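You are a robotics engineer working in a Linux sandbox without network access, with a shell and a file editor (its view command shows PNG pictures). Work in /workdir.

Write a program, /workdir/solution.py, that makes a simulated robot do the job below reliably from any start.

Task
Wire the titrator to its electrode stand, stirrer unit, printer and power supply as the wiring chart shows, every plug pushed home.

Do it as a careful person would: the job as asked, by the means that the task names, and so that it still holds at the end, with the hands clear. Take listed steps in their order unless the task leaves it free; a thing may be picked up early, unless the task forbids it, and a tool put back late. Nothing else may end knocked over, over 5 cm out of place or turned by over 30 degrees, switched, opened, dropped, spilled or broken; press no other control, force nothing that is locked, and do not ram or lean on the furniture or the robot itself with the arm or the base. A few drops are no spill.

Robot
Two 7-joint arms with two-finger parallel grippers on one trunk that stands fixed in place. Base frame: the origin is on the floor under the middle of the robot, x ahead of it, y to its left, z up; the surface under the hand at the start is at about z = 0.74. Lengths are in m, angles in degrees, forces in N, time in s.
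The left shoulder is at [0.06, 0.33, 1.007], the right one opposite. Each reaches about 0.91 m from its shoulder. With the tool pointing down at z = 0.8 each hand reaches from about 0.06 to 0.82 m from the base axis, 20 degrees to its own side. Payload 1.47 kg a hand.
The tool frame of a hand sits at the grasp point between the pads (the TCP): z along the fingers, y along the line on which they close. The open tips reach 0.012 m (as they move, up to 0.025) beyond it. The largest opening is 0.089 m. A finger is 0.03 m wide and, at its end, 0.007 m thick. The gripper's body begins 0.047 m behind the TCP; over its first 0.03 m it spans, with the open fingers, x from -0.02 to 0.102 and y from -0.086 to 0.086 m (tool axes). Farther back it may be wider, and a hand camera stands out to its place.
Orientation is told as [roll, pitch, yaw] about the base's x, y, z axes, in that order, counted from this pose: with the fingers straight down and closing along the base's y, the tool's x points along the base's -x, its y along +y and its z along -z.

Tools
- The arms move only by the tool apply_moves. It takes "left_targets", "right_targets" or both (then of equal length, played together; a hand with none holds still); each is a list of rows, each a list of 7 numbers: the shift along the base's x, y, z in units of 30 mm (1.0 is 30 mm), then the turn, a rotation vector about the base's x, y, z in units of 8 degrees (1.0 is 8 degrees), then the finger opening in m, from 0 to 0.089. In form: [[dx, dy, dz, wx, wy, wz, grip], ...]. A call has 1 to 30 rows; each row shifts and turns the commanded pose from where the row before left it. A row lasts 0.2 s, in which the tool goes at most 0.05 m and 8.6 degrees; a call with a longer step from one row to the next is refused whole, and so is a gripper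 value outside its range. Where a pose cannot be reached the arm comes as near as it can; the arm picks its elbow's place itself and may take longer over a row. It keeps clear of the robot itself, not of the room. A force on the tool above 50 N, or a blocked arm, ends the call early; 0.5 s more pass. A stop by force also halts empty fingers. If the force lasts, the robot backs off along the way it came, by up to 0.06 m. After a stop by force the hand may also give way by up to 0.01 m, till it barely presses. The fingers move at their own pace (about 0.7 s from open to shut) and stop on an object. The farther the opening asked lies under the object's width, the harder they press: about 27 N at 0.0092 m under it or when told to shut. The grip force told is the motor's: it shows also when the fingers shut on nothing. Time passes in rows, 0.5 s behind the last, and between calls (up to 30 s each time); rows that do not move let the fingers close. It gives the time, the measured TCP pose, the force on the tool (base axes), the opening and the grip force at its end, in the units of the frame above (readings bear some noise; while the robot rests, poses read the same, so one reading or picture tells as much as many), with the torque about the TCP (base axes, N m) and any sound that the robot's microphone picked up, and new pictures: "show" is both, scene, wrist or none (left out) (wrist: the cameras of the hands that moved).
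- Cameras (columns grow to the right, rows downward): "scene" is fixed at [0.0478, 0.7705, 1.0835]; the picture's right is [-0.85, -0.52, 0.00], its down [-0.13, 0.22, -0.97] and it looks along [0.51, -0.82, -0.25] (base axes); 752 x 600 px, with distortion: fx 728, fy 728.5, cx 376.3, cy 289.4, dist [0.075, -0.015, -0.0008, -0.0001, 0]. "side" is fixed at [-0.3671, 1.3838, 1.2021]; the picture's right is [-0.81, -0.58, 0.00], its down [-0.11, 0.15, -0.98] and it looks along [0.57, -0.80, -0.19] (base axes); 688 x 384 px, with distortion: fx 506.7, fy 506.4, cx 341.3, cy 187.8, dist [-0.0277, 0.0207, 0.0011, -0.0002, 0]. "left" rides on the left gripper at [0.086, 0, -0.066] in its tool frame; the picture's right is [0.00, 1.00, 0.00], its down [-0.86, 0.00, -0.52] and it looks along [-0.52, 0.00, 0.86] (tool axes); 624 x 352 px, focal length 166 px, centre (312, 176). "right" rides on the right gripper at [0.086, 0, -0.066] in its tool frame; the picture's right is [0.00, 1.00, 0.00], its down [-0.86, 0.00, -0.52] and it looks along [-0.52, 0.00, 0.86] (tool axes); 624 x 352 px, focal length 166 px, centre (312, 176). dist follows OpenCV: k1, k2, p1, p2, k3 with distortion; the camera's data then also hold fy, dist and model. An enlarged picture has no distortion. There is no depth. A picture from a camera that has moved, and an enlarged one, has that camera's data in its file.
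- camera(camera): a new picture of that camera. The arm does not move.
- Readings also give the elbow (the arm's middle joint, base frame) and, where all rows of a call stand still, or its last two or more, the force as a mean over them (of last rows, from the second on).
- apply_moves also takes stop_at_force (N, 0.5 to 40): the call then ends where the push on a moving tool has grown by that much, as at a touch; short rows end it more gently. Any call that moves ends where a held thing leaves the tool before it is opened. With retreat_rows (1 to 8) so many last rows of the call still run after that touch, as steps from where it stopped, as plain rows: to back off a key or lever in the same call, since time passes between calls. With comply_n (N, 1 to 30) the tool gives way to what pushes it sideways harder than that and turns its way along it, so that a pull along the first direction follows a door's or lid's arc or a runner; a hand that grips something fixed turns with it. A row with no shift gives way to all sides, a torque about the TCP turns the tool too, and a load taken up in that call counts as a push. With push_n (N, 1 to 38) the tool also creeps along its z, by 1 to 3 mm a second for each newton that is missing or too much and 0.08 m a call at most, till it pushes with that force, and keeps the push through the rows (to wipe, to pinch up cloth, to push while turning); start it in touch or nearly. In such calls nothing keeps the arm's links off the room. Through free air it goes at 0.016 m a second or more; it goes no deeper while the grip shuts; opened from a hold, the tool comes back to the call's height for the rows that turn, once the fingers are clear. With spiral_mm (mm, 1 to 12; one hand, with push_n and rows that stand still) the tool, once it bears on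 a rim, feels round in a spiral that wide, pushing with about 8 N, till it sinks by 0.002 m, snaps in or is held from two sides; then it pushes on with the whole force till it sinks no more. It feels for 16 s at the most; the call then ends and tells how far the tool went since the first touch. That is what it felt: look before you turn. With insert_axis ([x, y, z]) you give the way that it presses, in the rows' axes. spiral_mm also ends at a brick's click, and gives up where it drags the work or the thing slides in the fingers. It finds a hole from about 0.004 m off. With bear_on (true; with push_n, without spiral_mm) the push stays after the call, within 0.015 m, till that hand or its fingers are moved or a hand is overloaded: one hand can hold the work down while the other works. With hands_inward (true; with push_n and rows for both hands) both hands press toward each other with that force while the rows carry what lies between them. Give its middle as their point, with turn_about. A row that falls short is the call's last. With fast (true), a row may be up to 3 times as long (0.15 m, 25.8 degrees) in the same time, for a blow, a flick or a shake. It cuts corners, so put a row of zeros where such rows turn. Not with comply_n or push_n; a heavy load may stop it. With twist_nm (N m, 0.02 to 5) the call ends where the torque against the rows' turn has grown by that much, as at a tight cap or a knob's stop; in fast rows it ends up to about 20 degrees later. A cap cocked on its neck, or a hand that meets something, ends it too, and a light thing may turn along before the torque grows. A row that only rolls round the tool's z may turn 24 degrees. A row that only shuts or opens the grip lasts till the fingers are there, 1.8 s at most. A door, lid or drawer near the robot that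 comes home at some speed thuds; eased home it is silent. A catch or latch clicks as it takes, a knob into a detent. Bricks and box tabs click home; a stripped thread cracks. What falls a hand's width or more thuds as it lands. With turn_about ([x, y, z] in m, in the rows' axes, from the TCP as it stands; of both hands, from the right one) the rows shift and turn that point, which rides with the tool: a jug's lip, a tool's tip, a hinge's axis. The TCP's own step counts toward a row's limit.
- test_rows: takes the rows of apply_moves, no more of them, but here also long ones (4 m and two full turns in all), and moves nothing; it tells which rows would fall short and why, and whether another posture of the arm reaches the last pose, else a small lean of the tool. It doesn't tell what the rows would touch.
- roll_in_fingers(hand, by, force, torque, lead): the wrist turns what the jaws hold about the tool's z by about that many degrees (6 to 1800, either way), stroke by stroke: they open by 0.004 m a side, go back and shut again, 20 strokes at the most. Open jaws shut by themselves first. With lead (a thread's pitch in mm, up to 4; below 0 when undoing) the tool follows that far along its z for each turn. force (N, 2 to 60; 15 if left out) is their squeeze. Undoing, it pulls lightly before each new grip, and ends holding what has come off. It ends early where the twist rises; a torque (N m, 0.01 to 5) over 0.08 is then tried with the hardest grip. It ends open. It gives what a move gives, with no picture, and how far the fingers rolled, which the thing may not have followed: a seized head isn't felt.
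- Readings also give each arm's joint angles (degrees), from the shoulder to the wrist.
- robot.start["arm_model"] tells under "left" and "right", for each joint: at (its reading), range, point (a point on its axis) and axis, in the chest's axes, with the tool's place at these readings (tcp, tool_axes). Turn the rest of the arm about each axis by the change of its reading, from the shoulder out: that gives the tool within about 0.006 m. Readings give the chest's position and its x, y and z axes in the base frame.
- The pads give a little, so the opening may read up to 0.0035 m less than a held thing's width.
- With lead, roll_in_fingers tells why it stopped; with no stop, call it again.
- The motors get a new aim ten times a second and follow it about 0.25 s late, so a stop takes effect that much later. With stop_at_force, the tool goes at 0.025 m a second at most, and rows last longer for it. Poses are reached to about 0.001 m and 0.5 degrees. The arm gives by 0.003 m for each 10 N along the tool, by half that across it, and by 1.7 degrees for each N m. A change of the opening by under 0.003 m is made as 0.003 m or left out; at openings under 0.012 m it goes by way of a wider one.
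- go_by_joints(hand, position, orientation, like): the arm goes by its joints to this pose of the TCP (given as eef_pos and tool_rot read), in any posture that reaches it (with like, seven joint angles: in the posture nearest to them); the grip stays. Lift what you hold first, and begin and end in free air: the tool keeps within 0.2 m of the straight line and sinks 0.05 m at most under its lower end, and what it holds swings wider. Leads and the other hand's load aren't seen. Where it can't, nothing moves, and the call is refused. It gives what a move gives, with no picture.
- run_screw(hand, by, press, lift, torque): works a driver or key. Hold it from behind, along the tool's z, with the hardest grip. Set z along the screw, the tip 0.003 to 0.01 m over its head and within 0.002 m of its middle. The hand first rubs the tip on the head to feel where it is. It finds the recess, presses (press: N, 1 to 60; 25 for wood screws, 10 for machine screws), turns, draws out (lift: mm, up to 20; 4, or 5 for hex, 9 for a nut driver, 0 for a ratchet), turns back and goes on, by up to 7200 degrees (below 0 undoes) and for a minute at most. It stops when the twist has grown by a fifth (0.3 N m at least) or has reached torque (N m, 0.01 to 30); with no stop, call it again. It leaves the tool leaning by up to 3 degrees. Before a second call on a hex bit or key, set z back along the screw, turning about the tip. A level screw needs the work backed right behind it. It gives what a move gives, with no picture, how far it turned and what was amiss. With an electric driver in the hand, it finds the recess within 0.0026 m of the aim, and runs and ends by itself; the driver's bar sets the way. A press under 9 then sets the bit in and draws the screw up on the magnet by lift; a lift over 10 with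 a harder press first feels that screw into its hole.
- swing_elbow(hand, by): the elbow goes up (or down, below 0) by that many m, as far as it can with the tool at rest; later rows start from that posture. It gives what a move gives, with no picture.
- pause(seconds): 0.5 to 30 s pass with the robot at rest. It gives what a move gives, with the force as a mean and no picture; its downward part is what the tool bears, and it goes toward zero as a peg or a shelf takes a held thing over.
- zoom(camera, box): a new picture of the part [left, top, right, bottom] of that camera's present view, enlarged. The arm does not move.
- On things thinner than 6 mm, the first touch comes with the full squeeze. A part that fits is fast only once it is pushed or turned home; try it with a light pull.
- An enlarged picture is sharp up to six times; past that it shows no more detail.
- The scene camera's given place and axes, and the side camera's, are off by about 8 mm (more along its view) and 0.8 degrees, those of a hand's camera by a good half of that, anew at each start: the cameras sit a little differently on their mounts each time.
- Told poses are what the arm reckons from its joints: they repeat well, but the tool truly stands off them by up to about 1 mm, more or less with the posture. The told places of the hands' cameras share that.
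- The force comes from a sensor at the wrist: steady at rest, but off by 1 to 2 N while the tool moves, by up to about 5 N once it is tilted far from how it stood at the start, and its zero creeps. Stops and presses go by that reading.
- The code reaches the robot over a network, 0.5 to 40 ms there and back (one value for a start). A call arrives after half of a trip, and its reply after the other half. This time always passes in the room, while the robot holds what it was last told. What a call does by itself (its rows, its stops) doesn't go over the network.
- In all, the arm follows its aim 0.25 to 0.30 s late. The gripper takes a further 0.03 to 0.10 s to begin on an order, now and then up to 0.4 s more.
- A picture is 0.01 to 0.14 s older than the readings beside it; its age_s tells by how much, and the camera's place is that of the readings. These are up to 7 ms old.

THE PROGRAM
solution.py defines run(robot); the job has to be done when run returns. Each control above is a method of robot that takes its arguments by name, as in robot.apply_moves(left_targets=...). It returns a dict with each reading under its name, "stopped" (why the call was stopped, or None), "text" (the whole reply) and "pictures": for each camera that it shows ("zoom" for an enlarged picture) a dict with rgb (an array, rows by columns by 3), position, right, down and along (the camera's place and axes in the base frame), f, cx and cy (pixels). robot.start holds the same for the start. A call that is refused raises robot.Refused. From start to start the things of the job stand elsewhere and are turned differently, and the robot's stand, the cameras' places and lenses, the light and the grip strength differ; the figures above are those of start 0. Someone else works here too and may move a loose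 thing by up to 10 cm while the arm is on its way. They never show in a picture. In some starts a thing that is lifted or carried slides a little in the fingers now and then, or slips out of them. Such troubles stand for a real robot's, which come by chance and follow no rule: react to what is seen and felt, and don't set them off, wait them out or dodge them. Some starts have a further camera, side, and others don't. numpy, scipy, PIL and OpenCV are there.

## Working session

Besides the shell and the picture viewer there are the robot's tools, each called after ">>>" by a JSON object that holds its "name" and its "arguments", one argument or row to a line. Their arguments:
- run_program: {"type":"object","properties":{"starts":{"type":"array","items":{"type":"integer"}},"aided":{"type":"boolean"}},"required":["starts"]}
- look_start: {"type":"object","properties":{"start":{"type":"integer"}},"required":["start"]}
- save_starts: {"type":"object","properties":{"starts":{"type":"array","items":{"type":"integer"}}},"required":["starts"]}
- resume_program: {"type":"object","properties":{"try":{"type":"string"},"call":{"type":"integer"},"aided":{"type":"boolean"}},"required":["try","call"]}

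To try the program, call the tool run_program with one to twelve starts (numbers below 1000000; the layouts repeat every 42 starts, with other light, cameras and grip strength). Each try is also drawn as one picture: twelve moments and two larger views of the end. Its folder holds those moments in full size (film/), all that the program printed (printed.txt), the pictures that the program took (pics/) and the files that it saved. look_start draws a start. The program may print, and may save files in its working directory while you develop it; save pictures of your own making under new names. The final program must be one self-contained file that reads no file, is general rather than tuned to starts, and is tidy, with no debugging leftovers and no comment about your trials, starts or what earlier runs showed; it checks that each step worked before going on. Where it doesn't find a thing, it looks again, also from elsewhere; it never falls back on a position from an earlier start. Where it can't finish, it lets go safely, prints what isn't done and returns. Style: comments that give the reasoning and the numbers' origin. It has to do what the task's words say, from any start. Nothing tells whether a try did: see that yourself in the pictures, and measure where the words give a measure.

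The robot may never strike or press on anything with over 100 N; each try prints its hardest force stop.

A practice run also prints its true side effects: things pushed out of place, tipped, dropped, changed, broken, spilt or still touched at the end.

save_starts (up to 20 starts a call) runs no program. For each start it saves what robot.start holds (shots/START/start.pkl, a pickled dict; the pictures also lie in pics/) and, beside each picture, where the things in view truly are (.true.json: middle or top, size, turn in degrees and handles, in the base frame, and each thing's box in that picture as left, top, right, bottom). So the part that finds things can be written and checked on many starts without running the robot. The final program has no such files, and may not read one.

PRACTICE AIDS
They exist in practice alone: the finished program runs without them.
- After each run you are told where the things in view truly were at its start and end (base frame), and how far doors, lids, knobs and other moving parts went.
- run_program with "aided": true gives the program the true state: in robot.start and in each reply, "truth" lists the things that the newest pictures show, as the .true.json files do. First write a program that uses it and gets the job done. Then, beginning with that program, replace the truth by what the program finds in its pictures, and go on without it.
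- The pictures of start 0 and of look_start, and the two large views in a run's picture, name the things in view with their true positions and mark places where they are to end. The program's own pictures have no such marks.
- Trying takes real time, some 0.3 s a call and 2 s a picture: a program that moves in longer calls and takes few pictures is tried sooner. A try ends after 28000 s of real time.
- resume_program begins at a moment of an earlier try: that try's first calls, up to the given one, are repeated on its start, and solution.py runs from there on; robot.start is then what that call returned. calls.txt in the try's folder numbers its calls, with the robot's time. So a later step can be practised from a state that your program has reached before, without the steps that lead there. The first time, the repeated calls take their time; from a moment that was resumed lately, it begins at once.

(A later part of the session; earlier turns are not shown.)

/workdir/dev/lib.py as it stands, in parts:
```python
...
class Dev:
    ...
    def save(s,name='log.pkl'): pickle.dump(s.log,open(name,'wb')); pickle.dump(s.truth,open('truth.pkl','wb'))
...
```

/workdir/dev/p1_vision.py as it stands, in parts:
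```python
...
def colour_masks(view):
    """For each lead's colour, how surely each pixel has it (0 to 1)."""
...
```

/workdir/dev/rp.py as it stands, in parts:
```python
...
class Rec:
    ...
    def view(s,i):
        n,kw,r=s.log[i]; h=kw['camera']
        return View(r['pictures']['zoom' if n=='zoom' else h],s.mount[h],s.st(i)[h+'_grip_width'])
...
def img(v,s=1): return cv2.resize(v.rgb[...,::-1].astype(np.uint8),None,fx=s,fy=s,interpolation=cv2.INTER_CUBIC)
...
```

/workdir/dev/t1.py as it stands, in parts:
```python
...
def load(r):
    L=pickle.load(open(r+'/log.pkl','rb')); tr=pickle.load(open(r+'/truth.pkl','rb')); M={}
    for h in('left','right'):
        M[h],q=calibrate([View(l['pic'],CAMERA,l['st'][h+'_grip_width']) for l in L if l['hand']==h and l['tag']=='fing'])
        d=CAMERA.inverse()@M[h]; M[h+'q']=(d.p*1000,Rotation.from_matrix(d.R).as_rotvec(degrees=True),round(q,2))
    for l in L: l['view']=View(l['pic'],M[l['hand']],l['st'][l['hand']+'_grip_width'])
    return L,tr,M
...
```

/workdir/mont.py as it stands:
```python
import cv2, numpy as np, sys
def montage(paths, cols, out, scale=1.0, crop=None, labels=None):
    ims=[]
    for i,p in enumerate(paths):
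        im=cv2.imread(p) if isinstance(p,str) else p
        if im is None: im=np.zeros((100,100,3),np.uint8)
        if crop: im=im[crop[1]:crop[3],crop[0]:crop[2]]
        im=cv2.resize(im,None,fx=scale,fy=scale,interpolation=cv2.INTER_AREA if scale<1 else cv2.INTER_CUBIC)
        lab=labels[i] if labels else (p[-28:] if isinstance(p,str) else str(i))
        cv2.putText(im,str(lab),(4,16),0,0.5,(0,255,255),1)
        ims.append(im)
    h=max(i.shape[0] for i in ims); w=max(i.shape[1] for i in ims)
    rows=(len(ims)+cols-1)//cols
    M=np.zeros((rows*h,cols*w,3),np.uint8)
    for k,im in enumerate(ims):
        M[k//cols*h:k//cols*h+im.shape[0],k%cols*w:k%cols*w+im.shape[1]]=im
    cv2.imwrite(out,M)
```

```bash
cd /workdir && grep -v "push\|aimed" runs/009_start0/dbg.txt | cut -c1-190; echo; grep -v "push\|aimed" runs/009_start14/dbg.txt | cut -c1-190
```

```text
[6] left calibrated 0.95 [0.3 -1.9 -2.9][0.4 -0.1 0.6]
[15] right calibrated 0.90 [0.6 4.6 10.9][-0.3 -0.1 0.1]
[18] survey tit 0.87 [667. -2.2 786.][0. 0. -3.] sti 0.85 [658.2 206.6 786.][0. 0. -6.] pri 0.84 [660.1 -201.5 786.][0. 0. -6.] pow 0.80 [627.4 -334.6 786.][0. 0. -12.] ele 0.71 [668. 329.4 
[20] plugs blue 0.87 [565.4 -237.5 746.5][0. 0. 0.] 0.84 [566.4 -293.5 746.5][0. 0. 0.]
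[20] plugs black 0.78 [618.4 -10.5 746.5][0. 0. -30.] 0.75 [589.4 -60.5 746.5][0. 0. -20.] 0.57 [376.4 -388.5 746.5][0. 0. 90.]
[23] plugs red 0.86 [534.5 69.2 746.5][0. 0. 20.] 0.86 [538.5 5.2 746.5][0. 0. 10.]
[23] plugs yellow 0.87 [558.5 330.2 746.5][0. 0. -30.] 0.85 [586.5 378.2 746.5][0. 0. -30.]
[23] plan 1.20
[26] plugs blue 0.86 [565.9 -291.7 746.5][0. 0. 0.] 0.84 [565.9 -236.7 746.5][0. 0. 0.]
[26] plugs black 0.81 [618.9 -8.7 746.5][0. 0. -30.] 0.77 [588.9 -58.7 746.5][0. 0. -20.] 0.50 [651.9 -170.7 746.5][0. 0. 90.] 0.42 [649.9 -198.7 746.5][-0. -0. -100.]
[26] CONNECT right Socket(colour='blue', unit='printer', index=0) [565.9 -291.7 746.5][0. 0. 0.]
[29] plugs blue 0.92 [566.9 -291.7 746.5][0. 0. 0.]
[29] hover [0.6 0.1 0.][0. 0. 1.3] 1.00
[30] down [0.5 0.2 0.1][-0.3 0.2 -0.3] False
[32] held 15.90 27.10 [7.4 0. -20.7][-0. 0.4 0.2] 1.00
[35] face printer 0.86 [-1.5 -0.7 0.][0. 0. 3.] fit [-2.7 -1.9 1.5][-0.2 0.2 -0.3] 0.95
[37] lineup hold [6.7 0. -20.5][-0. -0.9 -0.] 0.80 face [-1. 2.2 -1.8][0.2 -0.2 0.] 0.80
[39] touch [0.3 -0.3 -0.9][0.1 0.3 -0.1] [-0.41 0.06 -0.7]
[58] DONE Socket(colour='blue', unit='printer', index=0)
[62] plugs blue 0.76 [564.4 -234. 746.5][0. 0. 0.]
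[62] plugs black 0.80 [588.4 -58. 746.5][0. 0. -20.] 0.80 [617.4 -7. 746.5][0. 0. -30.] 0.46 [648.4 -187. 746.5][-0. -0. -110.] 0.43 [653.4 -163. 746.5][0. 0. 90.]
[62] plan 1.18
[62] CONNECT right Socket(colour='black', unit='titrator', index=5) [617.4 -7. 746.5][0. 0. -30.]
[65] plugs black 0.67 [587.4 -54. 746.5][0. 0. -30.] 0.55 [648.4 -37. 746.5][0. 0. -40.] 0.53 [612.4 -4. 746.5][0. 0. 120.]
[65] hover [-5.3 0.1 0.][0. 0. 154.4] 0.16
[67] plugs black 0.54 [614.8 -6.2 746.5][0. 0. 140.] 0.53 [652.8 -30.2 746.5][0. 0. 100.]
[67] hover [-3.2 -4.1 0.][0. 0. 25.3] 0.70
[69] plugs black 0.55 [615. -5.5 746.5][0. 0. 140.] 0.51 [649. -22.5 746.5][0. 0. -10.] 0.42 [635. 8.5 746.5][0. 0. 60.]
[69] hover [0.8 -0.5 0.][0. 0. 0.1] 0.70
[70] down [9.3 6.1 35.1][0.2 -0.3 -91.2] False
[70] TROUBLE the fingers met something beside the black plug
[74] plugs blue 0.72 [562.8 -234.7 746.5][0. 0. 0.]
[74] plugs black 0.81 [616.8 -8.7 746.5][0. 0. -30.] 0.74 [587.8 -58.7 746.5][0. 0. -20.] 0.49 [651.8 -168.7 746.5][0. 0. 90.] 0.47 [374.8 -154.7 746.5][-0. -0. -100.] 0.46 [374.8 -209.7 746
[74] plan 1.19
[74] CONNECT right Socket(colour='black', unit='titrator', index=5) [616.8 -8.7 746.5][0. 0. -30.]
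[77] plugs black 0.75 [588.8 -54.7 746.5][0. 0. -20.] 0.57 [617.8 -4.7 746.5][0. 0. -30.] 0.54 [646.8 -37.7 746.5][0. 0. -40.]
[77] hover [-0.6 3.1 0.][0. 0. -0.] 0.97
[78] down [0.6 0.1 0.][-0.1 -0.3 0.] False
[80] held 15.90 27.20 [7.7 -0. -20.5][0. 0.8 -0.] 0.88
[83] face titrator 0.64 [-1.3 -5.7 0.][0. 0. 3.] fit [-2.8 -5.6 1.6][-0.1 -0. 2.1] 0.96
[85] lineup hold [7.3 0.1 -20.3][-0. 0.2 -0.] 0.80 face [0.3 -1.6 -1.6][0.1 0. 0.] 1.00
[87] touch [2.5 0.6 -0.4][-0.1 -0.1 0.3] [-0.61 0.79 -2.1]
[102] DONE Socket(colour='black', unit='titrator', index=5)
[106] plugs blue 0.74 [562.7 -234.9 746.5][0. 0. 0.]
[106] plugs black 0.67 [587.7 -58.9 746.5][0. 0. -20.] 0.51 [646.7 -184.9 746.5][-0. -0. -110.] 0.50 [655.7 -96.9 746.5][0. 0. 0.] 0.45 [650.7 -168.9 746.5][0. 0. 90.] 0.35 [644.7 -238.9 746
[106] plan 1.10
[106] CONNECT right Socket(colour='black', unit='power supply', index=0) [587.7 -58.9 746.5][0. 0. -20.]
[109] plugs black 0.54 [588.7 -55.9 746.5][0. 0. -20.]
[109] hover [0.6 1.9 0.][0. 0. -5.1] 0.97
[110] down [0.5 0.9 1.6][0.1 -0.1 0.1] False
[112] held 15.90 27.50 [6.4 -0.1 -22.3][0.1 0.6 -0.2] 0.78
[113] TROUBLE the plug or its cord caught on something: stopped in row 5 (right hand): the held thing left the tool; the commanded pose 
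[117] plugs blue 0.70 [563.3 -235.5 746.5][0. 0. 0.]
[117] plugs black 0.74 [589.3 -84.5 746.5][0. 0. -30.] 0.44 [654.3 -108.5 746.5][-0. -0. -100.] 0.41 [647.3 -198.5 746.5][0. 0. 100.]
[117] plan 1.65
[117] CONNECT right Socket(colour='black', unit='power supply', index=0) [589.3 -84.5 746.5][0. 0. -30.]
[120] plugs black 0.57 [588.3 -79.5 746.5][0. 0. -30.]
[120] hover [-2.4 2.3 0.][0. 0. -3.7] 0.97
[121] down [1.4 -0.7 1.4][-0. -0.3 -0.] False
[123] held 16.60 26.60 [5.3 -0.6 -21.9][0. -3. 0.2] 0.62
[125] TROUBLE the plug or its cord caught on something: stopped in row 5 (right hand): the force on the tool changed by as much as was a
[129] plugs blue 0.72 [562.8 -235.9 746.5][0. 0. 0.]
[129] plugs black 0.79 [602.8 -156.9 746.5][0. 0. -30.] 0.76 [560.8 -174.9 746.5][0. 0. -60.] 0.40 [646.8 -197.9 746.5][0. 0. 100.]
[129] plan 1.15
[129] CONNECT right Socket(colour='black', unit='power supply', index=0) [602.8 -156.9 746.5][0. 0. -30.]
[132] plugs black 0.67 [562.8 -174.9 746.5][0. 0. -70.] 0.60 [604.8 -152.9 746.5][0. 0. -30.] 0.56 [645.8 -189.9 746.5][-0. -0. -110.]
[132] hover [0.2 2.9 0.][0. 0. -3.9] 0.99
[133] down [0.1 -0.6 0.1][-0.1 0. -0.2] False
[135] held 15.90 26.60 [7.1 -0. -20.7][-0. 0.8 0.] 0.94
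[138] face power supply 0.86 [3. -0.6 0.][0. 0. 0.] fit [1.5 -0.2 0.9][0. 0.1 0.8] 1.00
[140] lineup hold [6.9 0. -20.5][-0. -0. 0.] 0.79 face [-0.3 -0.7 -2.1][-0. -0.2 0.] 0.85
[144] touch [0.2 0.4 0.5][0.1 -0.2 0.2] [-0.55 1.22 1.9]
[163] DONE Socket(colour='black', unit='power supply', index=0)
[167] plugs blue 0.79 [565.3 -241.6 746.5][0. 0. 10.]
[167] plan 0.89
[170] plugs red
[170] plugs yellow 0.88 [558.1 330.9 746.5][0. 0. -30.] 0.85 [587.1 377.9 746.5][0. 0. -30.]
[172] plugs red
[172] plugs yellow 0.87 [557.8 330.5 746.5][0. 0. -30.] 0.85 [585.8 378.5 746.5][0. 0. -30.]
[172] plan 0.84
[175] plugs blue 0.80 [565.7 -240.3 746.5][0. 0. 10.]
[175] CONNECT right Socket(colour='blue', unit='titrator', index=4) [565.7 -240.3 746.5][0. 0. 10.]
[178] plugs blue 0.89 [565.7 -239.3 746.5][0. 0. 10.]
[178] hover [0.1 0.8 0.][0. 0. -2.2] 1.00
[179] down [0.6 0.6 10.7][0.2 0.1 0.] True
[179] TROUBLE the fingers met something beside the blue plug
[183] plugs blue 0.72 [566.1 -239.6 746.5][0. 0. 0.]
[183] plan 0.86
[183] CONNECT right Socket(colour='blue', unit='titrator', index=4) [566.1 -239.6 746.5][0. 0. 0.]
[186] plugs blue 0.85 [566.1 -239.6 746.5][0. 0. 0.]
[186] hover [-0.1 0.7 0.][0. 0. 4.4] 1.00
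[187] down [0.4 -0.2 10.7][0.1 0.2 0.] True
[187] TROUBLE the fingers met something beside the blue plug
[191] plugs blue 0.71 [567.4 -238.7 746.5][0. 0. 10.]
[191] plan 0.87
[191] CONNECT right Socket(colour='blue', unit='titrator', index=4) [567.4 -238.7 746.5][0. 0. 10.]
[194] plugs blue 0.84 [566.4 -239.7 746.5][0. 0. 0.]
[194] hover [-1.3 0.3 0.][0. 0. -5.8] 1.00
[195] down [0.3 -0.3 10.7][0. 0. 0.5] True
[195] TROUBLE the fingers met something beside the blue plug
[199] plugs blue 0.71 [567.6 -238.6 746.5][0. 0. 10.]
[199] plan 0.87
[199] CONNECT right Socket(colour='blue', unit='titrator', index=4) [567.6 -238.6 746.5][0. 0. 10.]
[202] plugs blue 0.78 [565.6 -238.6 746.5][0. 0. 0.]
[202] hover [-2.1 0.6 0.][0. 0. -5.7] 0.94
[203] down [0.5 -0.7 10.8][-0. 0.2 0.1] True
[203] TROUBLE the fingers met something beside the blue plug
[207] plugs blue 0.70 [567.4 -240.9 746.5][0. 0. 10.]

[6] left calibrated 0.95 [-2.8 3.7 2.][-0.1 0.1 0.2]
[15] right calibrated 0.96 [1.5 2.7 10.3][-0.1 -0.5 -0.2]
[18] survey tit 0.89 [668. -1.9 786.][0. 0. 0.] sti 0.86 [650. 201.1 786.][0. 0. -3.] pri 0.84 [668. -204.4 786.][0. 0. 0.] pow 0.83 [642.2 -327.1 786.][0. 0. 3.] ele 0.76 [671. 329.4 786.][
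[20] plugs blue 0.85 [541.4 -255.5 746.5][0. 0. -10.] 0.84 [554.4 -201.5 746.5][0. 0. -10.]
[20] plugs black 0.76 [592.4 -85.5 746.5][0. 0. 30.] 0.76 [614.4 -136.5 746.5][0. 0. 20.] 0.61 [381.4 -426.5 746.5][-0. -0. -90.]
[23] plugs red 0.87 [590.6 33. 746.5][0. 0. -20.] 0.87 [573.6 -20. 746.5][0. 0. -20.]
[23] plugs yellow 0.86 [558.6 224. 746.5][0. 0. -30.] 0.84 [584.6 273. 746.5][0. 0. -30.]
[23] plan 0.61
[23] CONNECT left Socket(colour='red', unit='titrator', index=0) [573.6 -20. 746.5][0. 0. -20.]
[26] plugs red 0.89 [572.6 -22. 746.5][0. 0. -20.]
[26] hover [-0.2 -2.1 0.][0. 0. 3.] 0.98
[27] down [-0.2 0.1 -0.5][-0.1 -0. 0.2] False
[29] held 16.00 27.50 [6.6 0.1 -20.2][-0. -0. 0.2] 1.00
[32] face titrator 0.82 [6. 1.9 0.][0. 0. 0.] fit [-0.9 2.8 3.6][0. -0.1 0.] 0.99
[34] lineup hold [6.6 0.1 -20.1][-0. 0.3 0.2] 0.80 face [1.2 2.2 -2.9][-0.1 0.1 0.2] 0.94
[36] touch [1.6 -0.1 -0.5][-0.2 -0. 0.2] [-0.6 0.2 -0.9]
[52] DONE Socket(colour='red', unit='titrator', index=0)
[56] plugs red 0.78 [589.8 34.7 746.5][0. 0. -20.]
[56] plugs yellow 0.86 [558.8 223.7 746.5][0. 0. -30.] 0.85 [583.8 272.7 746.5][0. 0. -30.]
[56] plan 0.56
[56] CONNECT left Socket(colour='red', unit='electrode stand', index=0) [589.8 34.7 746.5][0. 0. -20.]
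[59] plugs red 0.82 [589.8 31.7 746.5][0. 0. -20.]
[59] hover [-0.1 -2.9 0.][0. 0. -1.1] 0.91
[60] down [0.9 1.1 11.2][0.1 -0.3 0.1] True
[60] TROUBLE the fingers met something beside the red plug
[64] plugs red 0.74 [591.2 34.9 746.5][0. 0. -30.]
[64] plugs yellow 0.87 [559.2 223.9 746.5][0. 0. -30.] 0.85 [584.2 273.9 746.5][0. 0. -30.]
[64] plan 0.57
[64] CONNECT left Socket(colour='red', unit='electrode stand', index=0) [591.2 34.9 746.5][0. 0. -30.]
[67] plugs red 0.81 [590.2 29.9 746.5][0. 0. -30.]
[67] hover [0.5 -4.3 0.][0. 0. 2.1] 0.88
[68] down [0.2 -0.1 9.3][0.2 -0.1 -0.5] True
[68] TROUBLE the fingers met something beside the red plug
[72] plugs red 0.76 [590.7 35.6 746.5][0. 0. -30.]
[72] plugs yellow 0.87 [558.7 224.6 746.5][0. 0. -30.] 0.85 [584.7 273.6 746.5][0. 0. -30.]
[72] plan 0.57
[72] CONNECT left Socket(colour='red', unit='electrode stand', index=0) [590.7 35.6 746.5][0. 0. -30.]
[75] plugs red 0.80 [589.7 31.6 746.5][0. 0. -30.]
[75] hover [0. -4.3 0.][0. 0. -2.4] 0.80
[76] down [1.3 0.4 7.9][-0. -0.1 -0.3] True
[76] TROUBLE the fingers met something beside the red plug
[80] plugs red 0.76 [612.6 65.2 746.5][0. 0. -20.]
[80] plugs yellow 0.86 [558.6 225.2 746.5][0. 0. -30.] 0.84 [584.6 274.2 746.5][0. 0. -30.]
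[80] plan 0.91
[80] CONNECT left Socket(colour='red', unit='electrode stand', index=0) [612.6 65.2 746.5][0. 0. -20.]
[83] plugs red 0.83 [612.6 60.2 746.5][0. 0. -20.]
[83] hover [0.9 -4.4 0.][0. 0. 0.] 0.90
[84] down [1.7 0.3 9.8][0.3 -0.6 -0.] True
[84] TROUBLE the fingers met something beside the red plug
[88] plugs red 0.67 [614.9 61.9 746.5][0. 0. -20.]
[88] plugs yellow 0.86 [583.9 273.9 746.5][0. 0. -30.] 0.85 [558.9 223.9 746.5][0. 0. -30.]
[88] plan 0.82
[88] CONNECT left Socket(colour='red', unit='electrode stand', index=0) [614.9 61.9 746.5][0. 0. -20.]
[91] plugs red 0.79 [613.9 58.9 746.5][0. 0. -20.]
[91] hover [-0.6 -3.1 0.][0. 0. 3.5] 0.90
[92] down [1.8 1.3 8.][0.2 -0.3 -0.4] True
[92] TROUBLE the fingers met something beside the red plug
[96] plugs red 0.65 [615.6 61.3 746.5][0. 0. -20.]
[96] plugs yellow 0.88 [558.6 224.3 746.5][0. 0. -30.] 0.85 [584.6 273.3 746.5][0. 0. -30.]
[96] plan 0.80
[96] CONNECT left Socket(colour='red', unit='electrode stand', index=0) [615.6 61.3 746.5][0. 0. -20.]
[99] plugs red 0.74 [614.6 58.3 746.5][0. 0. -20.]
[99] hover [-0.3 -2.5 0.][0. 0. 5.1] 0.88
[100] down [0. 0. 0.9][0.1 -0.1 0.] False
[102] held 16.00 27.50 [6. 0.1 -20.9][-0.1 -0.4 -0.] 1.00
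[105] face electrode stand 0.77 [1.4 0.7 0.][0. 0. 3.] fit [-1.6 -0.2 2.][-0. 0. -0.] 1.00
[107] lineup hold [6.2 0.1 -20.9][-0.1 0.3 0.] 0.62 face [0.1 0.7 -2.5][-0. -0. 0.] 1.00
[111] touch [1.7 0.5 -0.7][0.3 -0.3 -0.] [-0.4 0.8 -0.3]
[127] DONE Socket(colour='red', unit='electrode stand', index=0)
[131] plugs yellow 0.87 [558.6 224.2 746.5][0. 0. -30.] 0.83 [583.6 273.2 746.5][0. 0. -30.]
[131] plan 0.55
[134] plugs blue 0.84 [541.1 -254.2 746.5][0. 0. -10.] 0.83 [553.1 -200.2 746.5][0. 0. -10.]
[134] plugs black 0.76 [614.1 -135.2 746.5][0. 0. 20.] 0.74 [592.1 -84.2 746.5][0. 0. 30.] 0.60 [381.1 -403.2 746.5][-0. -0. -90.] 0.52 [664.1 93.8 746.5][0. 0. 90.]
[134] CONNECT right Socket(colour='black', unit='titrator', index=5) [592.1 -84.2 746.5][0. 0. 30.]
[137] plugs black 0.70 [590.1 -83.2 746.5][0. 0. 30.] 0.69 [611.1 -132.2 746.5][0. 0. 20.]
[137] hover [-0.1 2.3 0.][0. 0. -5.9] 0.97
[138] down [-0.6 1.4 0.3][0.2 0.3 0.3] False
[140] held 16.00 26.60 [8.3 0. -20.6][-0.1 -0.3 0.1] 0.94
[143] face titrator 0.81 [-0. -4.4 0.][0. 0. 0.] fit [-3.9 -7.4 1.6][0.1 -0.1 0.] 1.00
[145] lineup hold [8. 0. -20.4][-0.2 -1. 0.2] 0.65 face [0.7 1.4 -2.2][0. 0.1 -0.3] 0.87
[147] touch [2.8 0.1 -0.3][0. 0. 0.2] [-0.8 0.3 -0.2]
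[161] DONE Socket(colour='black', unit='titrator', index=5)
[165] plugs blue 0.84 [553.3 -201.1 746.5][0. 0. -10.] 0.84 [541.3 -256.1 746.5][0. 0. -10.]
[165] plugs black 0.75 [614.3 -137.1 746.5][0. 0. 20.] 0.61 [380.3 -428.1 746.5][-0. -0. -90.] 0.54 [663.3 94.9 746.5][0. 0. 90.] 0.38 [667.3 -93.1 746.5][-0. -0. -130.]
[165] plan 0.60
[165] CONNECT right Socket(colour='black', unit='power supply', index=0) [614.3 -137.1 746.5][0. 0. 20.]
[168] plugs black 0.72 [614.3 -133.1 746.5][0. 0. 30.]
[168] hover [0.6 3.2 0.][0. 0. 4.1] 0.95
[169] down [-0.3 -0.9 -0.7][0.2 -0. -0.3] False
[171] held 16.00 26.90 [8.2 -0. -20.8][0.1 -0.1 -0.1] 0.94
[174] face power supply 0.86 [3. -0.6 0.][0. 0. 0.] fit [1.5 -0.4 1.][-0. 0. 1.1] 1.00
[176] lineup hold [7.9 -0.1 -20.6][0.1 -0.7 -0.1] 0.74 face [-0.5 -1.3 -2.4][0. -0.1 0.] 1.00
[178] touch [0.3 -0.4 0.6][0.1 -0.1 0.2] [-0.34 -0.48 1.]
[193] DONE Socket(colour='black', unit='power supply', index=0)
[197] plugs blue 0.86 [553.8 -202.3 746.5][0. 0. -10.] 0.84 [541.8 -256.3 746.5][0. 0. -10.]
[197] plan 0.47
[197] CONNECT right Socket(colour='blue', unit='titrator', index=4) [553.8 -202.3 746.5][0. 0. -10.]
[200] plugs blue 0.87 [552.8 -201.3 746.5][0. 0. -10.]
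[200] hover [-1.1 0. 0.][0. 0. -3.3] 1.00
[201] down [0.4 -0.7 0.1][0.1 0. 0.1] False
[203] held 16.00 27.10 [7.4 0. -20.5][-0. 0. 0.3] 1.00
[206] face titrator 0.63 [3. 3.1 0.][0. 0. 0.] fit [-2.3 -0.5 2.4][0. -0.2 0.3] 0.96
[208] lineup hold [7.4 0. -20.4][-0.1 0.2 0.2] 0.96 face [1.1 2.4 -2.9][0. 0.2 -0.3] 1.00
[210] touch [1.4 0.3 -0.4][0.2 0.2 0.4] [-0.4 -0. 0.3]
[225] DONE Socket(colour='blue', unit='titrator', index=4)
[229] plugs blue 0.90 [541.8 -256.3 746.5][0. 0. -20.]
[229] plan 0.31
[229] CONNECT right Socket(colour='blue', unit='printer', index=0) [541.8 -256.3 746.5][0. 0. -20.]
[232] plugs blue 0.92 [539.8 -257.3 746.5][0. 0. -20.]
[232] hover [-1.2 -1.2 0.][0. 0. 0.2] 1.00
[233] down [0.2 -0.1 0.6][0. 0. -0.3] False
[235] held 16.00 27.20 [7.7 0. -21.1][-0.1 -0. 0.4] 1.00
[238] face printer 0.88 [1.5 0.5 0.][0. 0. -3.] fit [-0.2 0.6 1.8][0.1 0.1 0.3] 1.00
[240] lineup hold [7.7 0. -21.][-0.1 0.2 0.1] 0.86 face [-0.6 -1.1 -2.][-0.1 -0.1 -0.] 1.00
[243] touch [1.9 0.8 -0.7][-0.2 -0. -0.3] [-0.8 0.1 -0.1]
[257] DONE Socket(colour='blue', unit='printer', index=0)
```

```bash
cd /workdir && rm -f v/m1.png; python3 - <<'E'
import sys; sys.path.insert(0,'dev')
from rp import *
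R=Rec('009_start10')
ims=[]
for i in (31,34):
    v=R.view(i); ims.append(img(v)); m=colour_masks(v)['black']; ims.append(cv2.cvtColor((m*255).astype(np.uint8),cv2.COLOR_GRAY2BGR))
montage(ims,2,'v/m1.png',1)
E
```

```text
(no output)
```

View /workdir/v/m1.png

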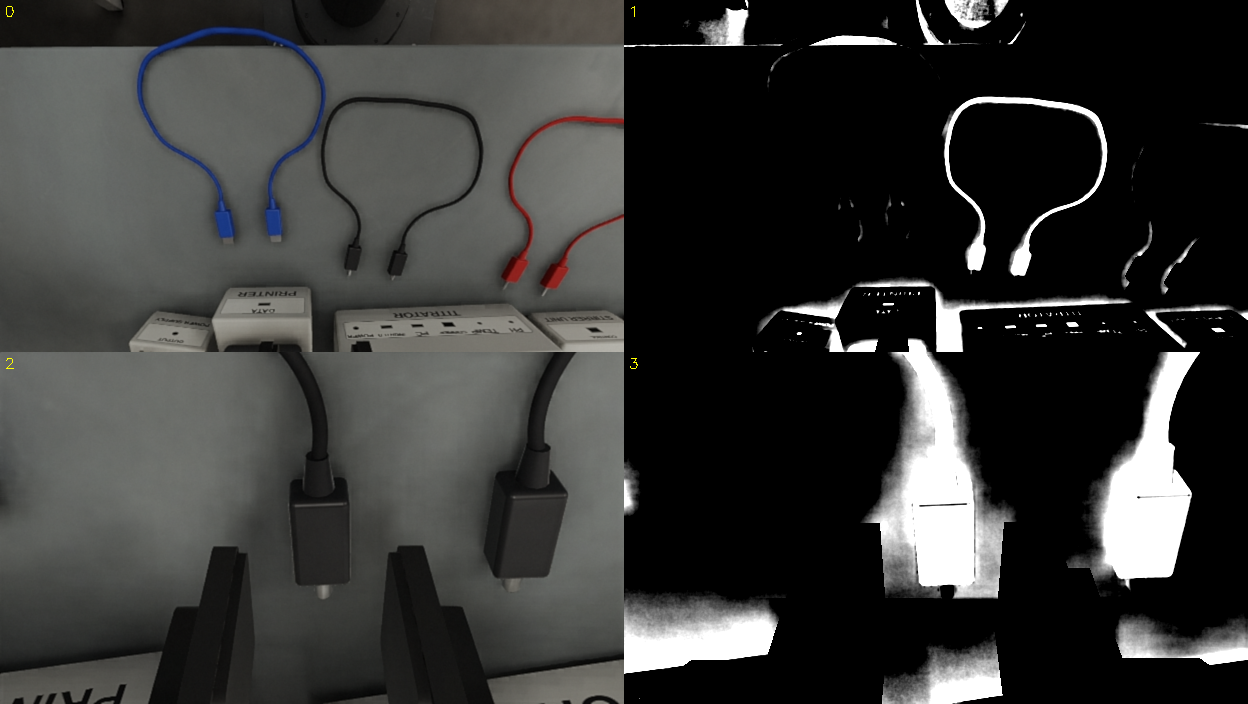

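```bash
cd /workdir && rm -f v/m1.png; python3 - <<'E'
import sys; sys.path.insert(0,'dev')
from rp import *
ims=[];lab=[]
for run,idx in (('009_start0',(20,62,106,109,112,117,123,129,167,170,178)),('009_start14',(23,56,59,80))):
    R=Rec(run)
    for i in idx:
        ims.append(img(R.view(i))); lab.append(run[4:]+':%d'%i)
montage(ims,3,'v/m1.png',1,labels=lab)
E
```

```text
(no output)
```

View /workdir/v/m1.png

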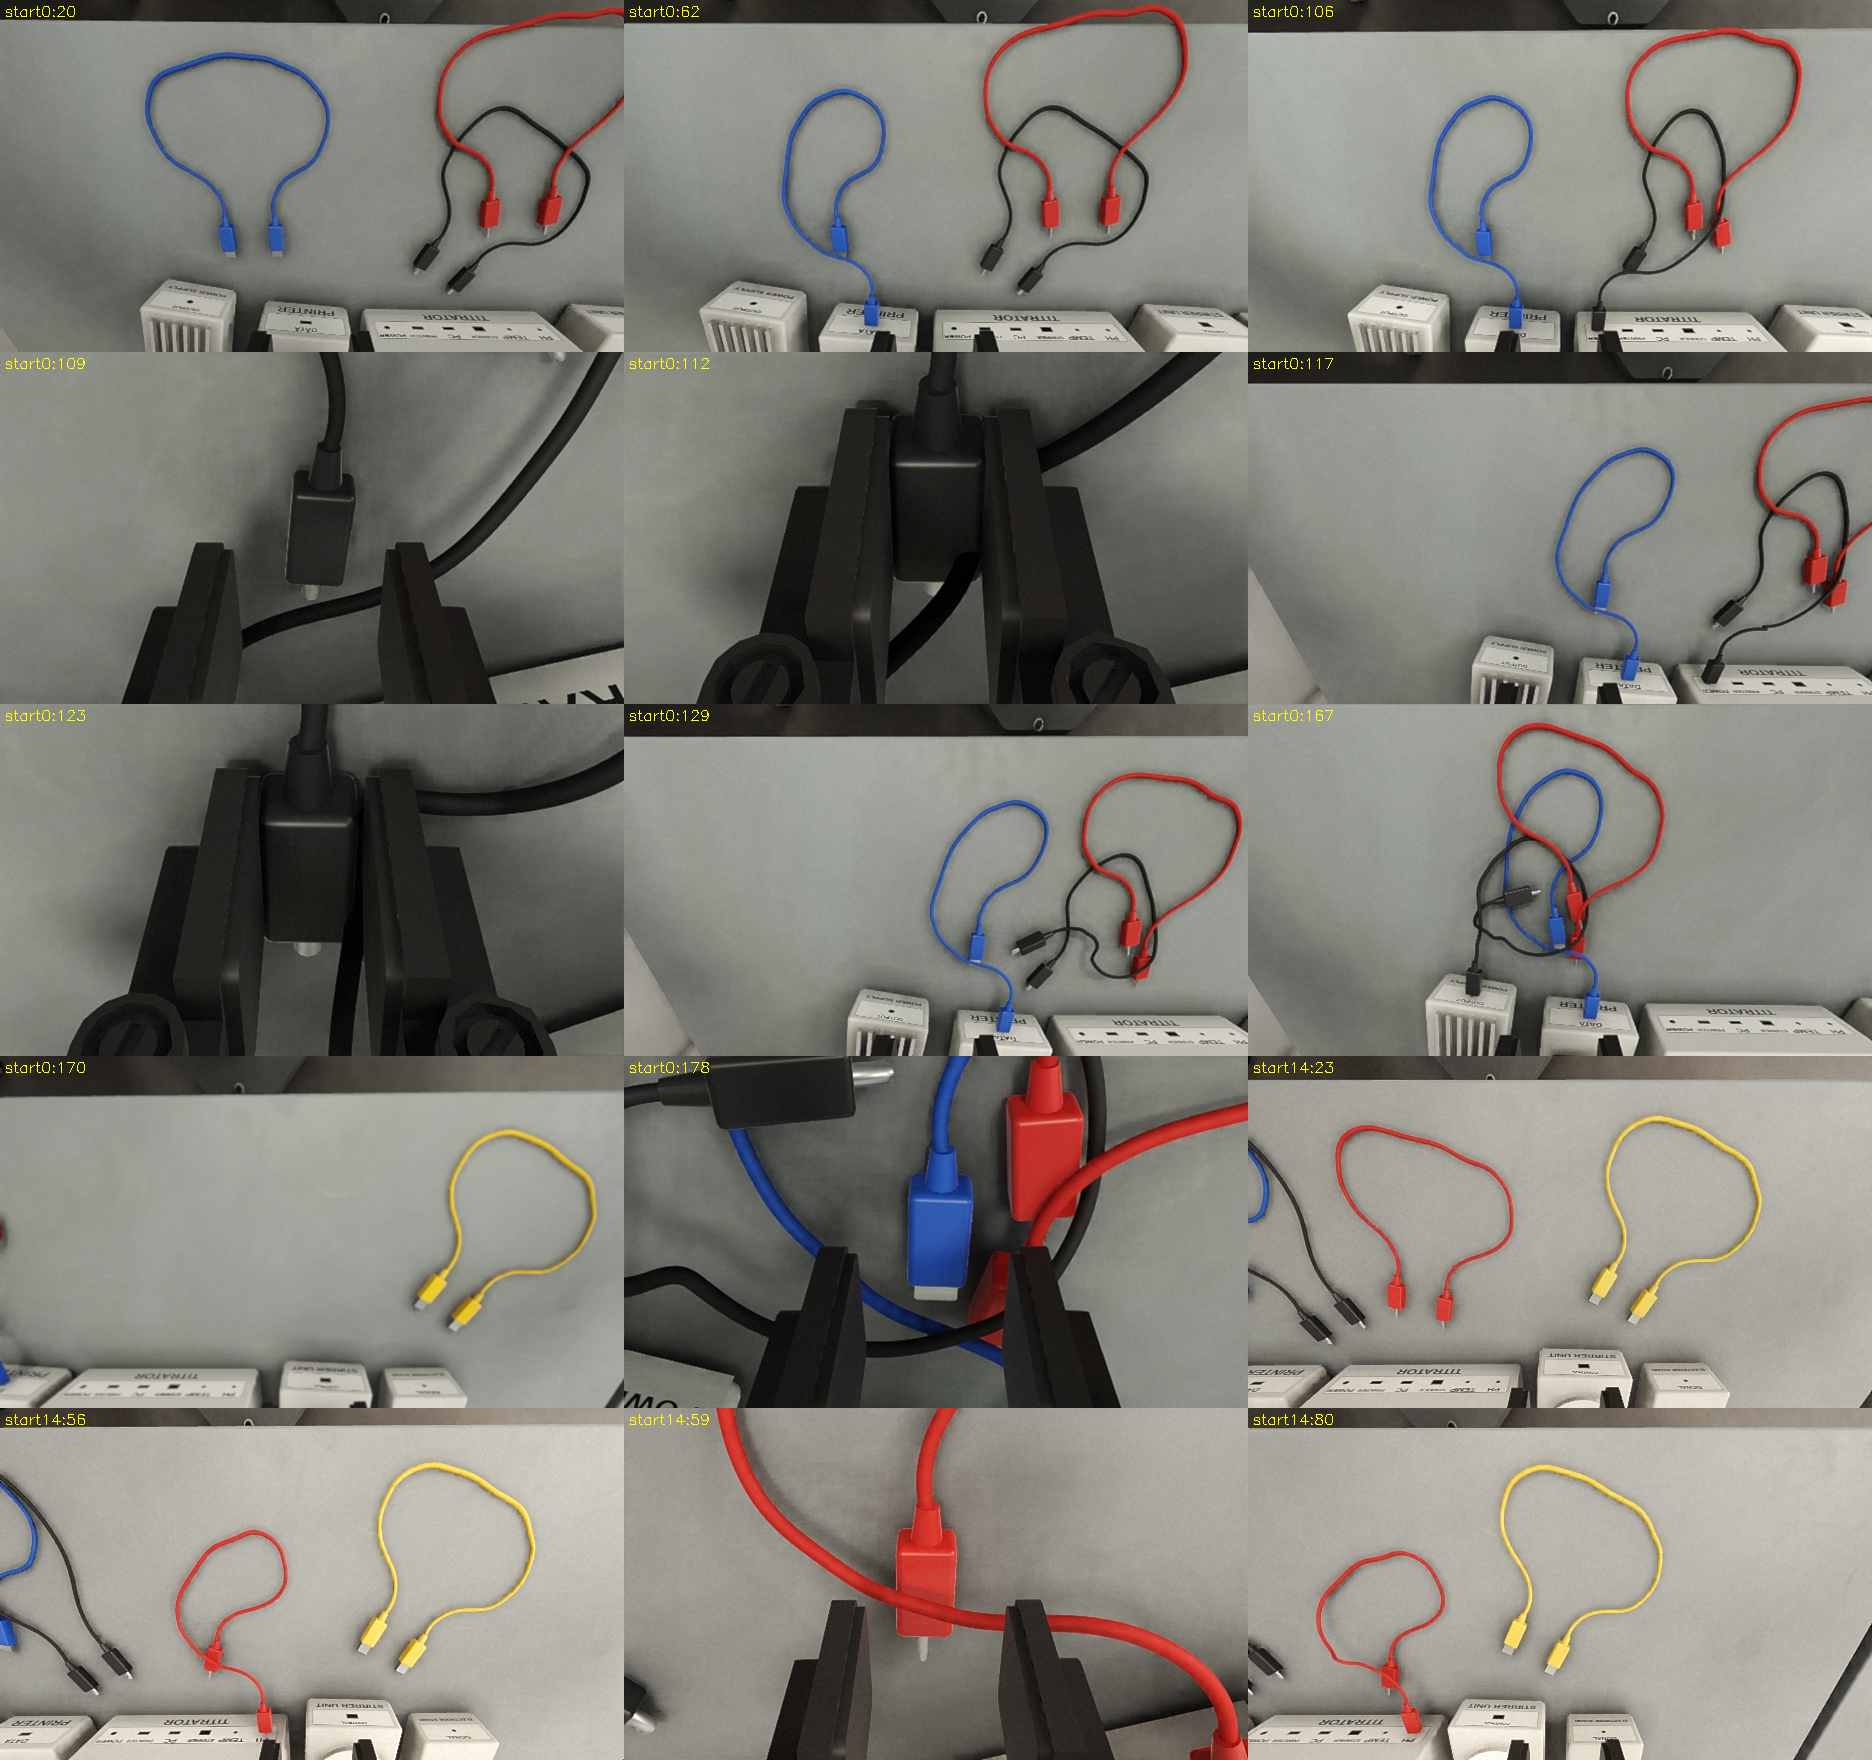

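```bash
cd /workdir && ls shots/0 shots/0/pics; python3 - <<'E'
import json,glob
t=json.load(open(glob.glob('shots/0/pics/*scene*.true.json')[0]))
for x in (t if isinstance(t,list) else t.get('things',t)): print(str(x)[:260])
E
cat dev/t12.py; cat runs/009_start9/calls.txt | sed -n '25,36p' | cut -c1-150; ls runs/009_start9
```

```text
shots/0:
pics
start.pkl

shots/0/pics:
000_left.json
000_left.png
000_left.true.json
000_right.json
000_right.png
000_right.true.json
000_scene.json
000_scene.png
000_scene.true.json
000_side.json
000_side.png
000_side.true.json
{'name': 'red lead', 'centre': [0.427, 0.01, 0.744], 'corners': [[0.381, 0.08, 0.742], [0.401, -0.072, 0.743], [0.462, -0.059, 0.746], [0.507, 0.061, 0.748]], 'top_z': 0.748, 'box': [360, 358, 485, 414]}
{'name': 'red plug', 'centre': [0.532, 0.068, 0.747], 'size': [0.016, 0.013, 0.054], 'yaw': -74.0, 'tilt': 87, 'foot_top_z': [0.739, 0.755], 'box': [319, 372, 361, 387]}
{'name': 'red plug', 'centre': [0.535, 0.003, 0.747], 'size': [0.016, 0.013, 0.054], 'yaw': -76.0, 'tilt': 90, 'foot_top_z': [0.74, 0.753], 'box': [345, 357, 384, 371]}
{'name': 'yellow lead', 'centre': [0.477, 0.409, 0.742], 'corners': [[0.411, 0.357, 0.742], [0.535, 0.343, 0.746], [0.563, 0.391, 0.746], [0.478, 0.488, 0.742]], 'top_z': 0.746, 'box': [46, 470, 271, 585]}
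{'name': 'yellow plug', 'centre': [0.584, 0.378, 0.746], 'size': [0.016, 0.013, 0.053], 'yaw': -121.0, 'tilt': 90, 'foot_top_z': [0.74, 0.753], 'box': [95, 458, 118, 491]}
{'name': 'yellow plug', 'centre': [0.556, 0.33, 0.746], 'size': [0.016, 0.013, 0.053], 'yaw': -121.0, 'tilt': 90, 'foot_top_z': [0.74, 0.753], 'box': [156, 445, 180, 475]}
{'name': 'blue lead', 'centre': [0.457, -0.266, 0.742], 'corners': [[0.402, -0.282, 0.742], [0.453, -0.351, 0.742], [0.54, -0.236, 0.746], [0.443, -0.179, 0.742]], 'top_z': 0.746, 'box': [441, 310, 537, 343]}
{'name': 'blue plug', 'centre': [0.563, -0.236, 0.746], 'size': [0.016, 0.013, 0.049], 'yaw': -89.0, 'tilt': 90, 'foot_top_z': [0.74, 0.753], 'box': [413, 311, 443, 323]}
{'name': 'blue plug', 'centre': [0.564, -0.292, 0.746], 'size': [0.016, 0.013, 0.049], 'yaw': -89.0, 'tilt': 90, 'foot_top_z': [0.74, 0.753], 'box': [428, 303, 457, 314]}
{'name': 'black lead', 'centre': [0.509, 0.022, 0.742], 'corners': [[0.438, -0.022, 0.742], [0.565, -0.047, 0.746], [0.597, 0.007, 0.746], [0.506, 0.101, 0.742]], 'top_z': 0.746, 'box': [307, 349, 440, 398]}
{'name': 'black plug', 'centre': [0.616, -0.005, 0.746], 'size': [0.016, 0.013, 0.05], 'yaw': -120.0, 'tilt': 90, 'foot_top_z': [0.74, 0.753], 'box': [309, 344, 328, 359]}
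{'name': 'black plug', 'centre': [0.586, -0.056, 0.746], 'size': [0.016, 0.013, 0.05], 'yaw': -114.0, 'tilt': 90, 'foot_top_z': [0.74, 0.753], 'box': [347, 337, 367, 353]}
{'name': 'printer', 'centre': [0.727, -0.208, 0.787], 'size': [0.11, 0.14, 0.095], 'yaw': -96.0, 'tilt': 0, 'foot_top_z': [0.74, 0.835], 'box': [306, 245, 386, 323]}
{'name': 'power supply', 'centre': [0.697, -0.349, 0.779], 'size': [0.09, 0.14, 0.078], 'yaw': -101.0, 'tilt': 0, 'foot_top_z': [0.74, 0.818], 'box': [357, 247, 436, 304]}
from rp import *
import t1
D=pickle.load(open('dev/held.pkl','rb'))
TOT={'red':54,'yellow':53,'blue':49,'black':50}
H=[]
for r in sorted(glob.glob('runs/007*')):
    L,tr,M=t1.load(r)
    H+=[(l['view'],l['tag'],tr) for l in L if l['tag'] in CHART]
def pitch(p): return np.degrees(-np.arcsin(p.R[2,0]))
for bl,bh,rr,sl in eval(sys.argv[1]):
  V.BODY[:]=[bl,8,bh]; V.BODY_ROUNDING=rr; V.SLEEVE=(sl,4.3,2.9)
  for c in CHART: V.PARTS[c]=V.plug_parts(c)
  E=[]
  for run,i,c,v,h,onb in D:
    t=h.moved([(-(12-TIPS[c].length)/2+TOT[c]/2-(TOT[c]-40))*MM,0,0])  # shoulder if tip = total-40
    if onb:
        g=Pose([h.p[0],0,0.7465-v.hand.p[2]]); hold,q=fit_held(v,c,g,(.005,.0005,2)); e=hold
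    else: e,q=fit_held(v,c,hold,(.002,.002,3))
    E.append([*((e([bl*MM,0,0])-t.p)*1e3),pitch(e)-pitch(h),q])
  F=[]
  for v,c,tr in H:
    T=min((level([*t['centre'][:2],.7465],t['yaw']+90).moved([(TOT[c]/2-(TOT[c]-40)-bl)*MM,0,0]) for t in tr[c+' plug']),key=lambda p:length(p.p-v.hand.p))
    x,q=fit_plug(v,c,lambda x:T.moved(x[:3],[0,0,x[3]]),[.005,.005,.0003,5],4); F.append([*x[:3]*1e3,q])
  print(bl,bh,rr,sl,'held',np.mean(E,0),np.std(E,0),'hover',np.mean(F,0),np.std(F,0))
25 63.0 s apply_moves
26 63.0 s zoom
27 65.6 s apply_moves
28 66.8 s apply_moves
29 66.8 s zoom
30 70.6 s apply_moves
31 78.8 s apply_moves
32 78.9 s zoom
33 83.7 s apply_moves
34 83.7 s zoom
35 84.9 s apply_moves
36 87.2 s apply_moves
calls.pkl
calls.txt
dbg.txt
film
film.png
pics
printed.txt
solution.py
```

```bash
cd /workdir && python3 - <<'E'
import json,glob,numpy as np
from PIL import Image, ImageDraw
W=460;H=250
im=Image.new('RGB',(W*4,H*11),'white');d=ImageDraw.Draw(im)
col={'red':'red','yellow':'orange','blue':'blue','black':'black'}
for s in range(42):
    T=[]
    for f in glob.glob(f'shots/{s}/pics/*.true.json'):
        t=json.load(open(f)); t=t if isinstance(t,list) else t['things']
        for x in t:
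            if 'centre' in x and not any(x['name']==y['name'] and x['centre']==y['centre'] for y in T): T.append(x)
    U={x['name']:x for x in T if 'plug' not in x['name'] and 'lead' not in x['name']}
    tit=[v for k,v in U.items() if 'titrator' in k]
    if s==0: print(U.keys())
    if not tit: print(s,'no tit',list(U)); continue
    c=np.array(tit[0]['centre'][:2])
    def P(p): return ((s%4)*W+W/2-(p[1]-c[1])*420,(s//4)*H+55-(p[0]-c[0])*420)
    d.text(((s%4)*W+3,(s//4)*H+3),str(s),fill='black')
    out=[]
    for n,u in U.items():
        if 'size' not in u or abs(u['size'][1]-.14)>.001: continue
        a=np.radians(u['yaw']+90); f=np.array([np.cos(a),np.sin(a)]); l=np.array([-f[1],f[0]]); w=u['size'][0]/2
        pts=[np.array(u['centre'][:2])+i*.07*f+j*w*l for i,j in((1,1),(1,-1),(-1,-1),(-1,1))]
        d.polygon([P(p) for p in pts],outline='grey'); out.append((n[:3],max(p[0] for p in pts)))
    m=max(o[1] for o in out); print(s,' '.join('%s %2.0f'%(n,(m-x)*1e3) for n,x in out),end=' | ' if s%2==0 else '\n')
    for x in T:
        k=x['name'].split()[0]
        if 'plug' in x['name']:
            a=np.radians(x['yaw']+90); f=np.array([np.cos(a),np.sin(a)]); p=np.array(x['centre'][:2])
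            d.line([P(p-.025*f),P(p+.025*f)],fill=col[k],width=6)
        if 'lead' in x['name'] and 'corners' in x:
            d.polygon([P(p) for p in x['corners']],outline=col[k])
im.save('v/lay.png')
E
```

```text
dict_keys(['printer', 'power supply'])
0 no tit ['printer', 'power supply']
1 no tit []
2 pri  5 pow 28 tit  7 sti  0 | 3 pri 27 tit  0 pow 14 sti  6
4 no tit ['electrode stand', 'stirrer unit', 'printer', 'power supply']
5 sti  5 ele  3 tit 20 pri  0
6 no tit ['stirrer unit', 'power supply', 'electrode stand', 'printer']
7 sti 12 ele 33 tit 14 pri  0
8 sti  0 tit  8 ele  2 pri  0 | 9 pri  0 tit 15 pow  0
10 pri 40 sti  0 tit  4 ele  4 | 11 sti  0 ele  6 tit  0
12 sti  8 ele 31 tit  5 pri  0 | 13 pri 17 pow 45 sti  0 tit  0
14 no tit ['stirrer unit', 'printer', 'power supply', 'electrode stand']
15 sti  0 ele  7 pri 19 tit 12
16 ele 26 pri  1 tit  1 sti  0 | 17 pri 26 tit 12 pow  0
18 sti 29 ele 16 tit 13 pri  0 | 19 pri 21 sti  0 tit 22 ele 29
20 no tit ['printer']
21 tit 30 pri  7 ele 31 sti  0
22 sti 14 ele 26 tit  0 pri 20 | 23 sti  1 ele 26 tit  0
24 sti  0 tit  7 ele 24 pri  0 | 25 sti  0 ele 17 tit 14 pri 23
26 sti 35 pri 17 tit 21 ele  0 | 27 pri  4 sti  5 ele  0 tit  0
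28 sti 24 ele 36 pri  0 tit  9 | 29 pri  4 pow 13 sti  0 tit  1
30 pri  1 tit 11 pow  0 sti 28 | 31 sti  0 tit 13 pri 39 ele  3
32 no tit ['printer', 'stirrer unit', 'electrode stand', 'power supply']
33 no tit ['printer', 'power supply', 'stirrer unit', 'electrode stand']
34 sti  6 tit 10 ele  0 | 35 pri  0 tit  8 pow  1 sti  9
36 sti 39 tit  4 ele 30 pri  0 | 37 sti  0 tit 19 ele 31 pri 30
38 pri  0 sti  0 tit  8 ele 16 | 39 pri 36 sti  0 tit  0 ele 26
40 no tit ['stirrer unit', 'electrode stand']
41 pri 10 pow 26 tit  0
```

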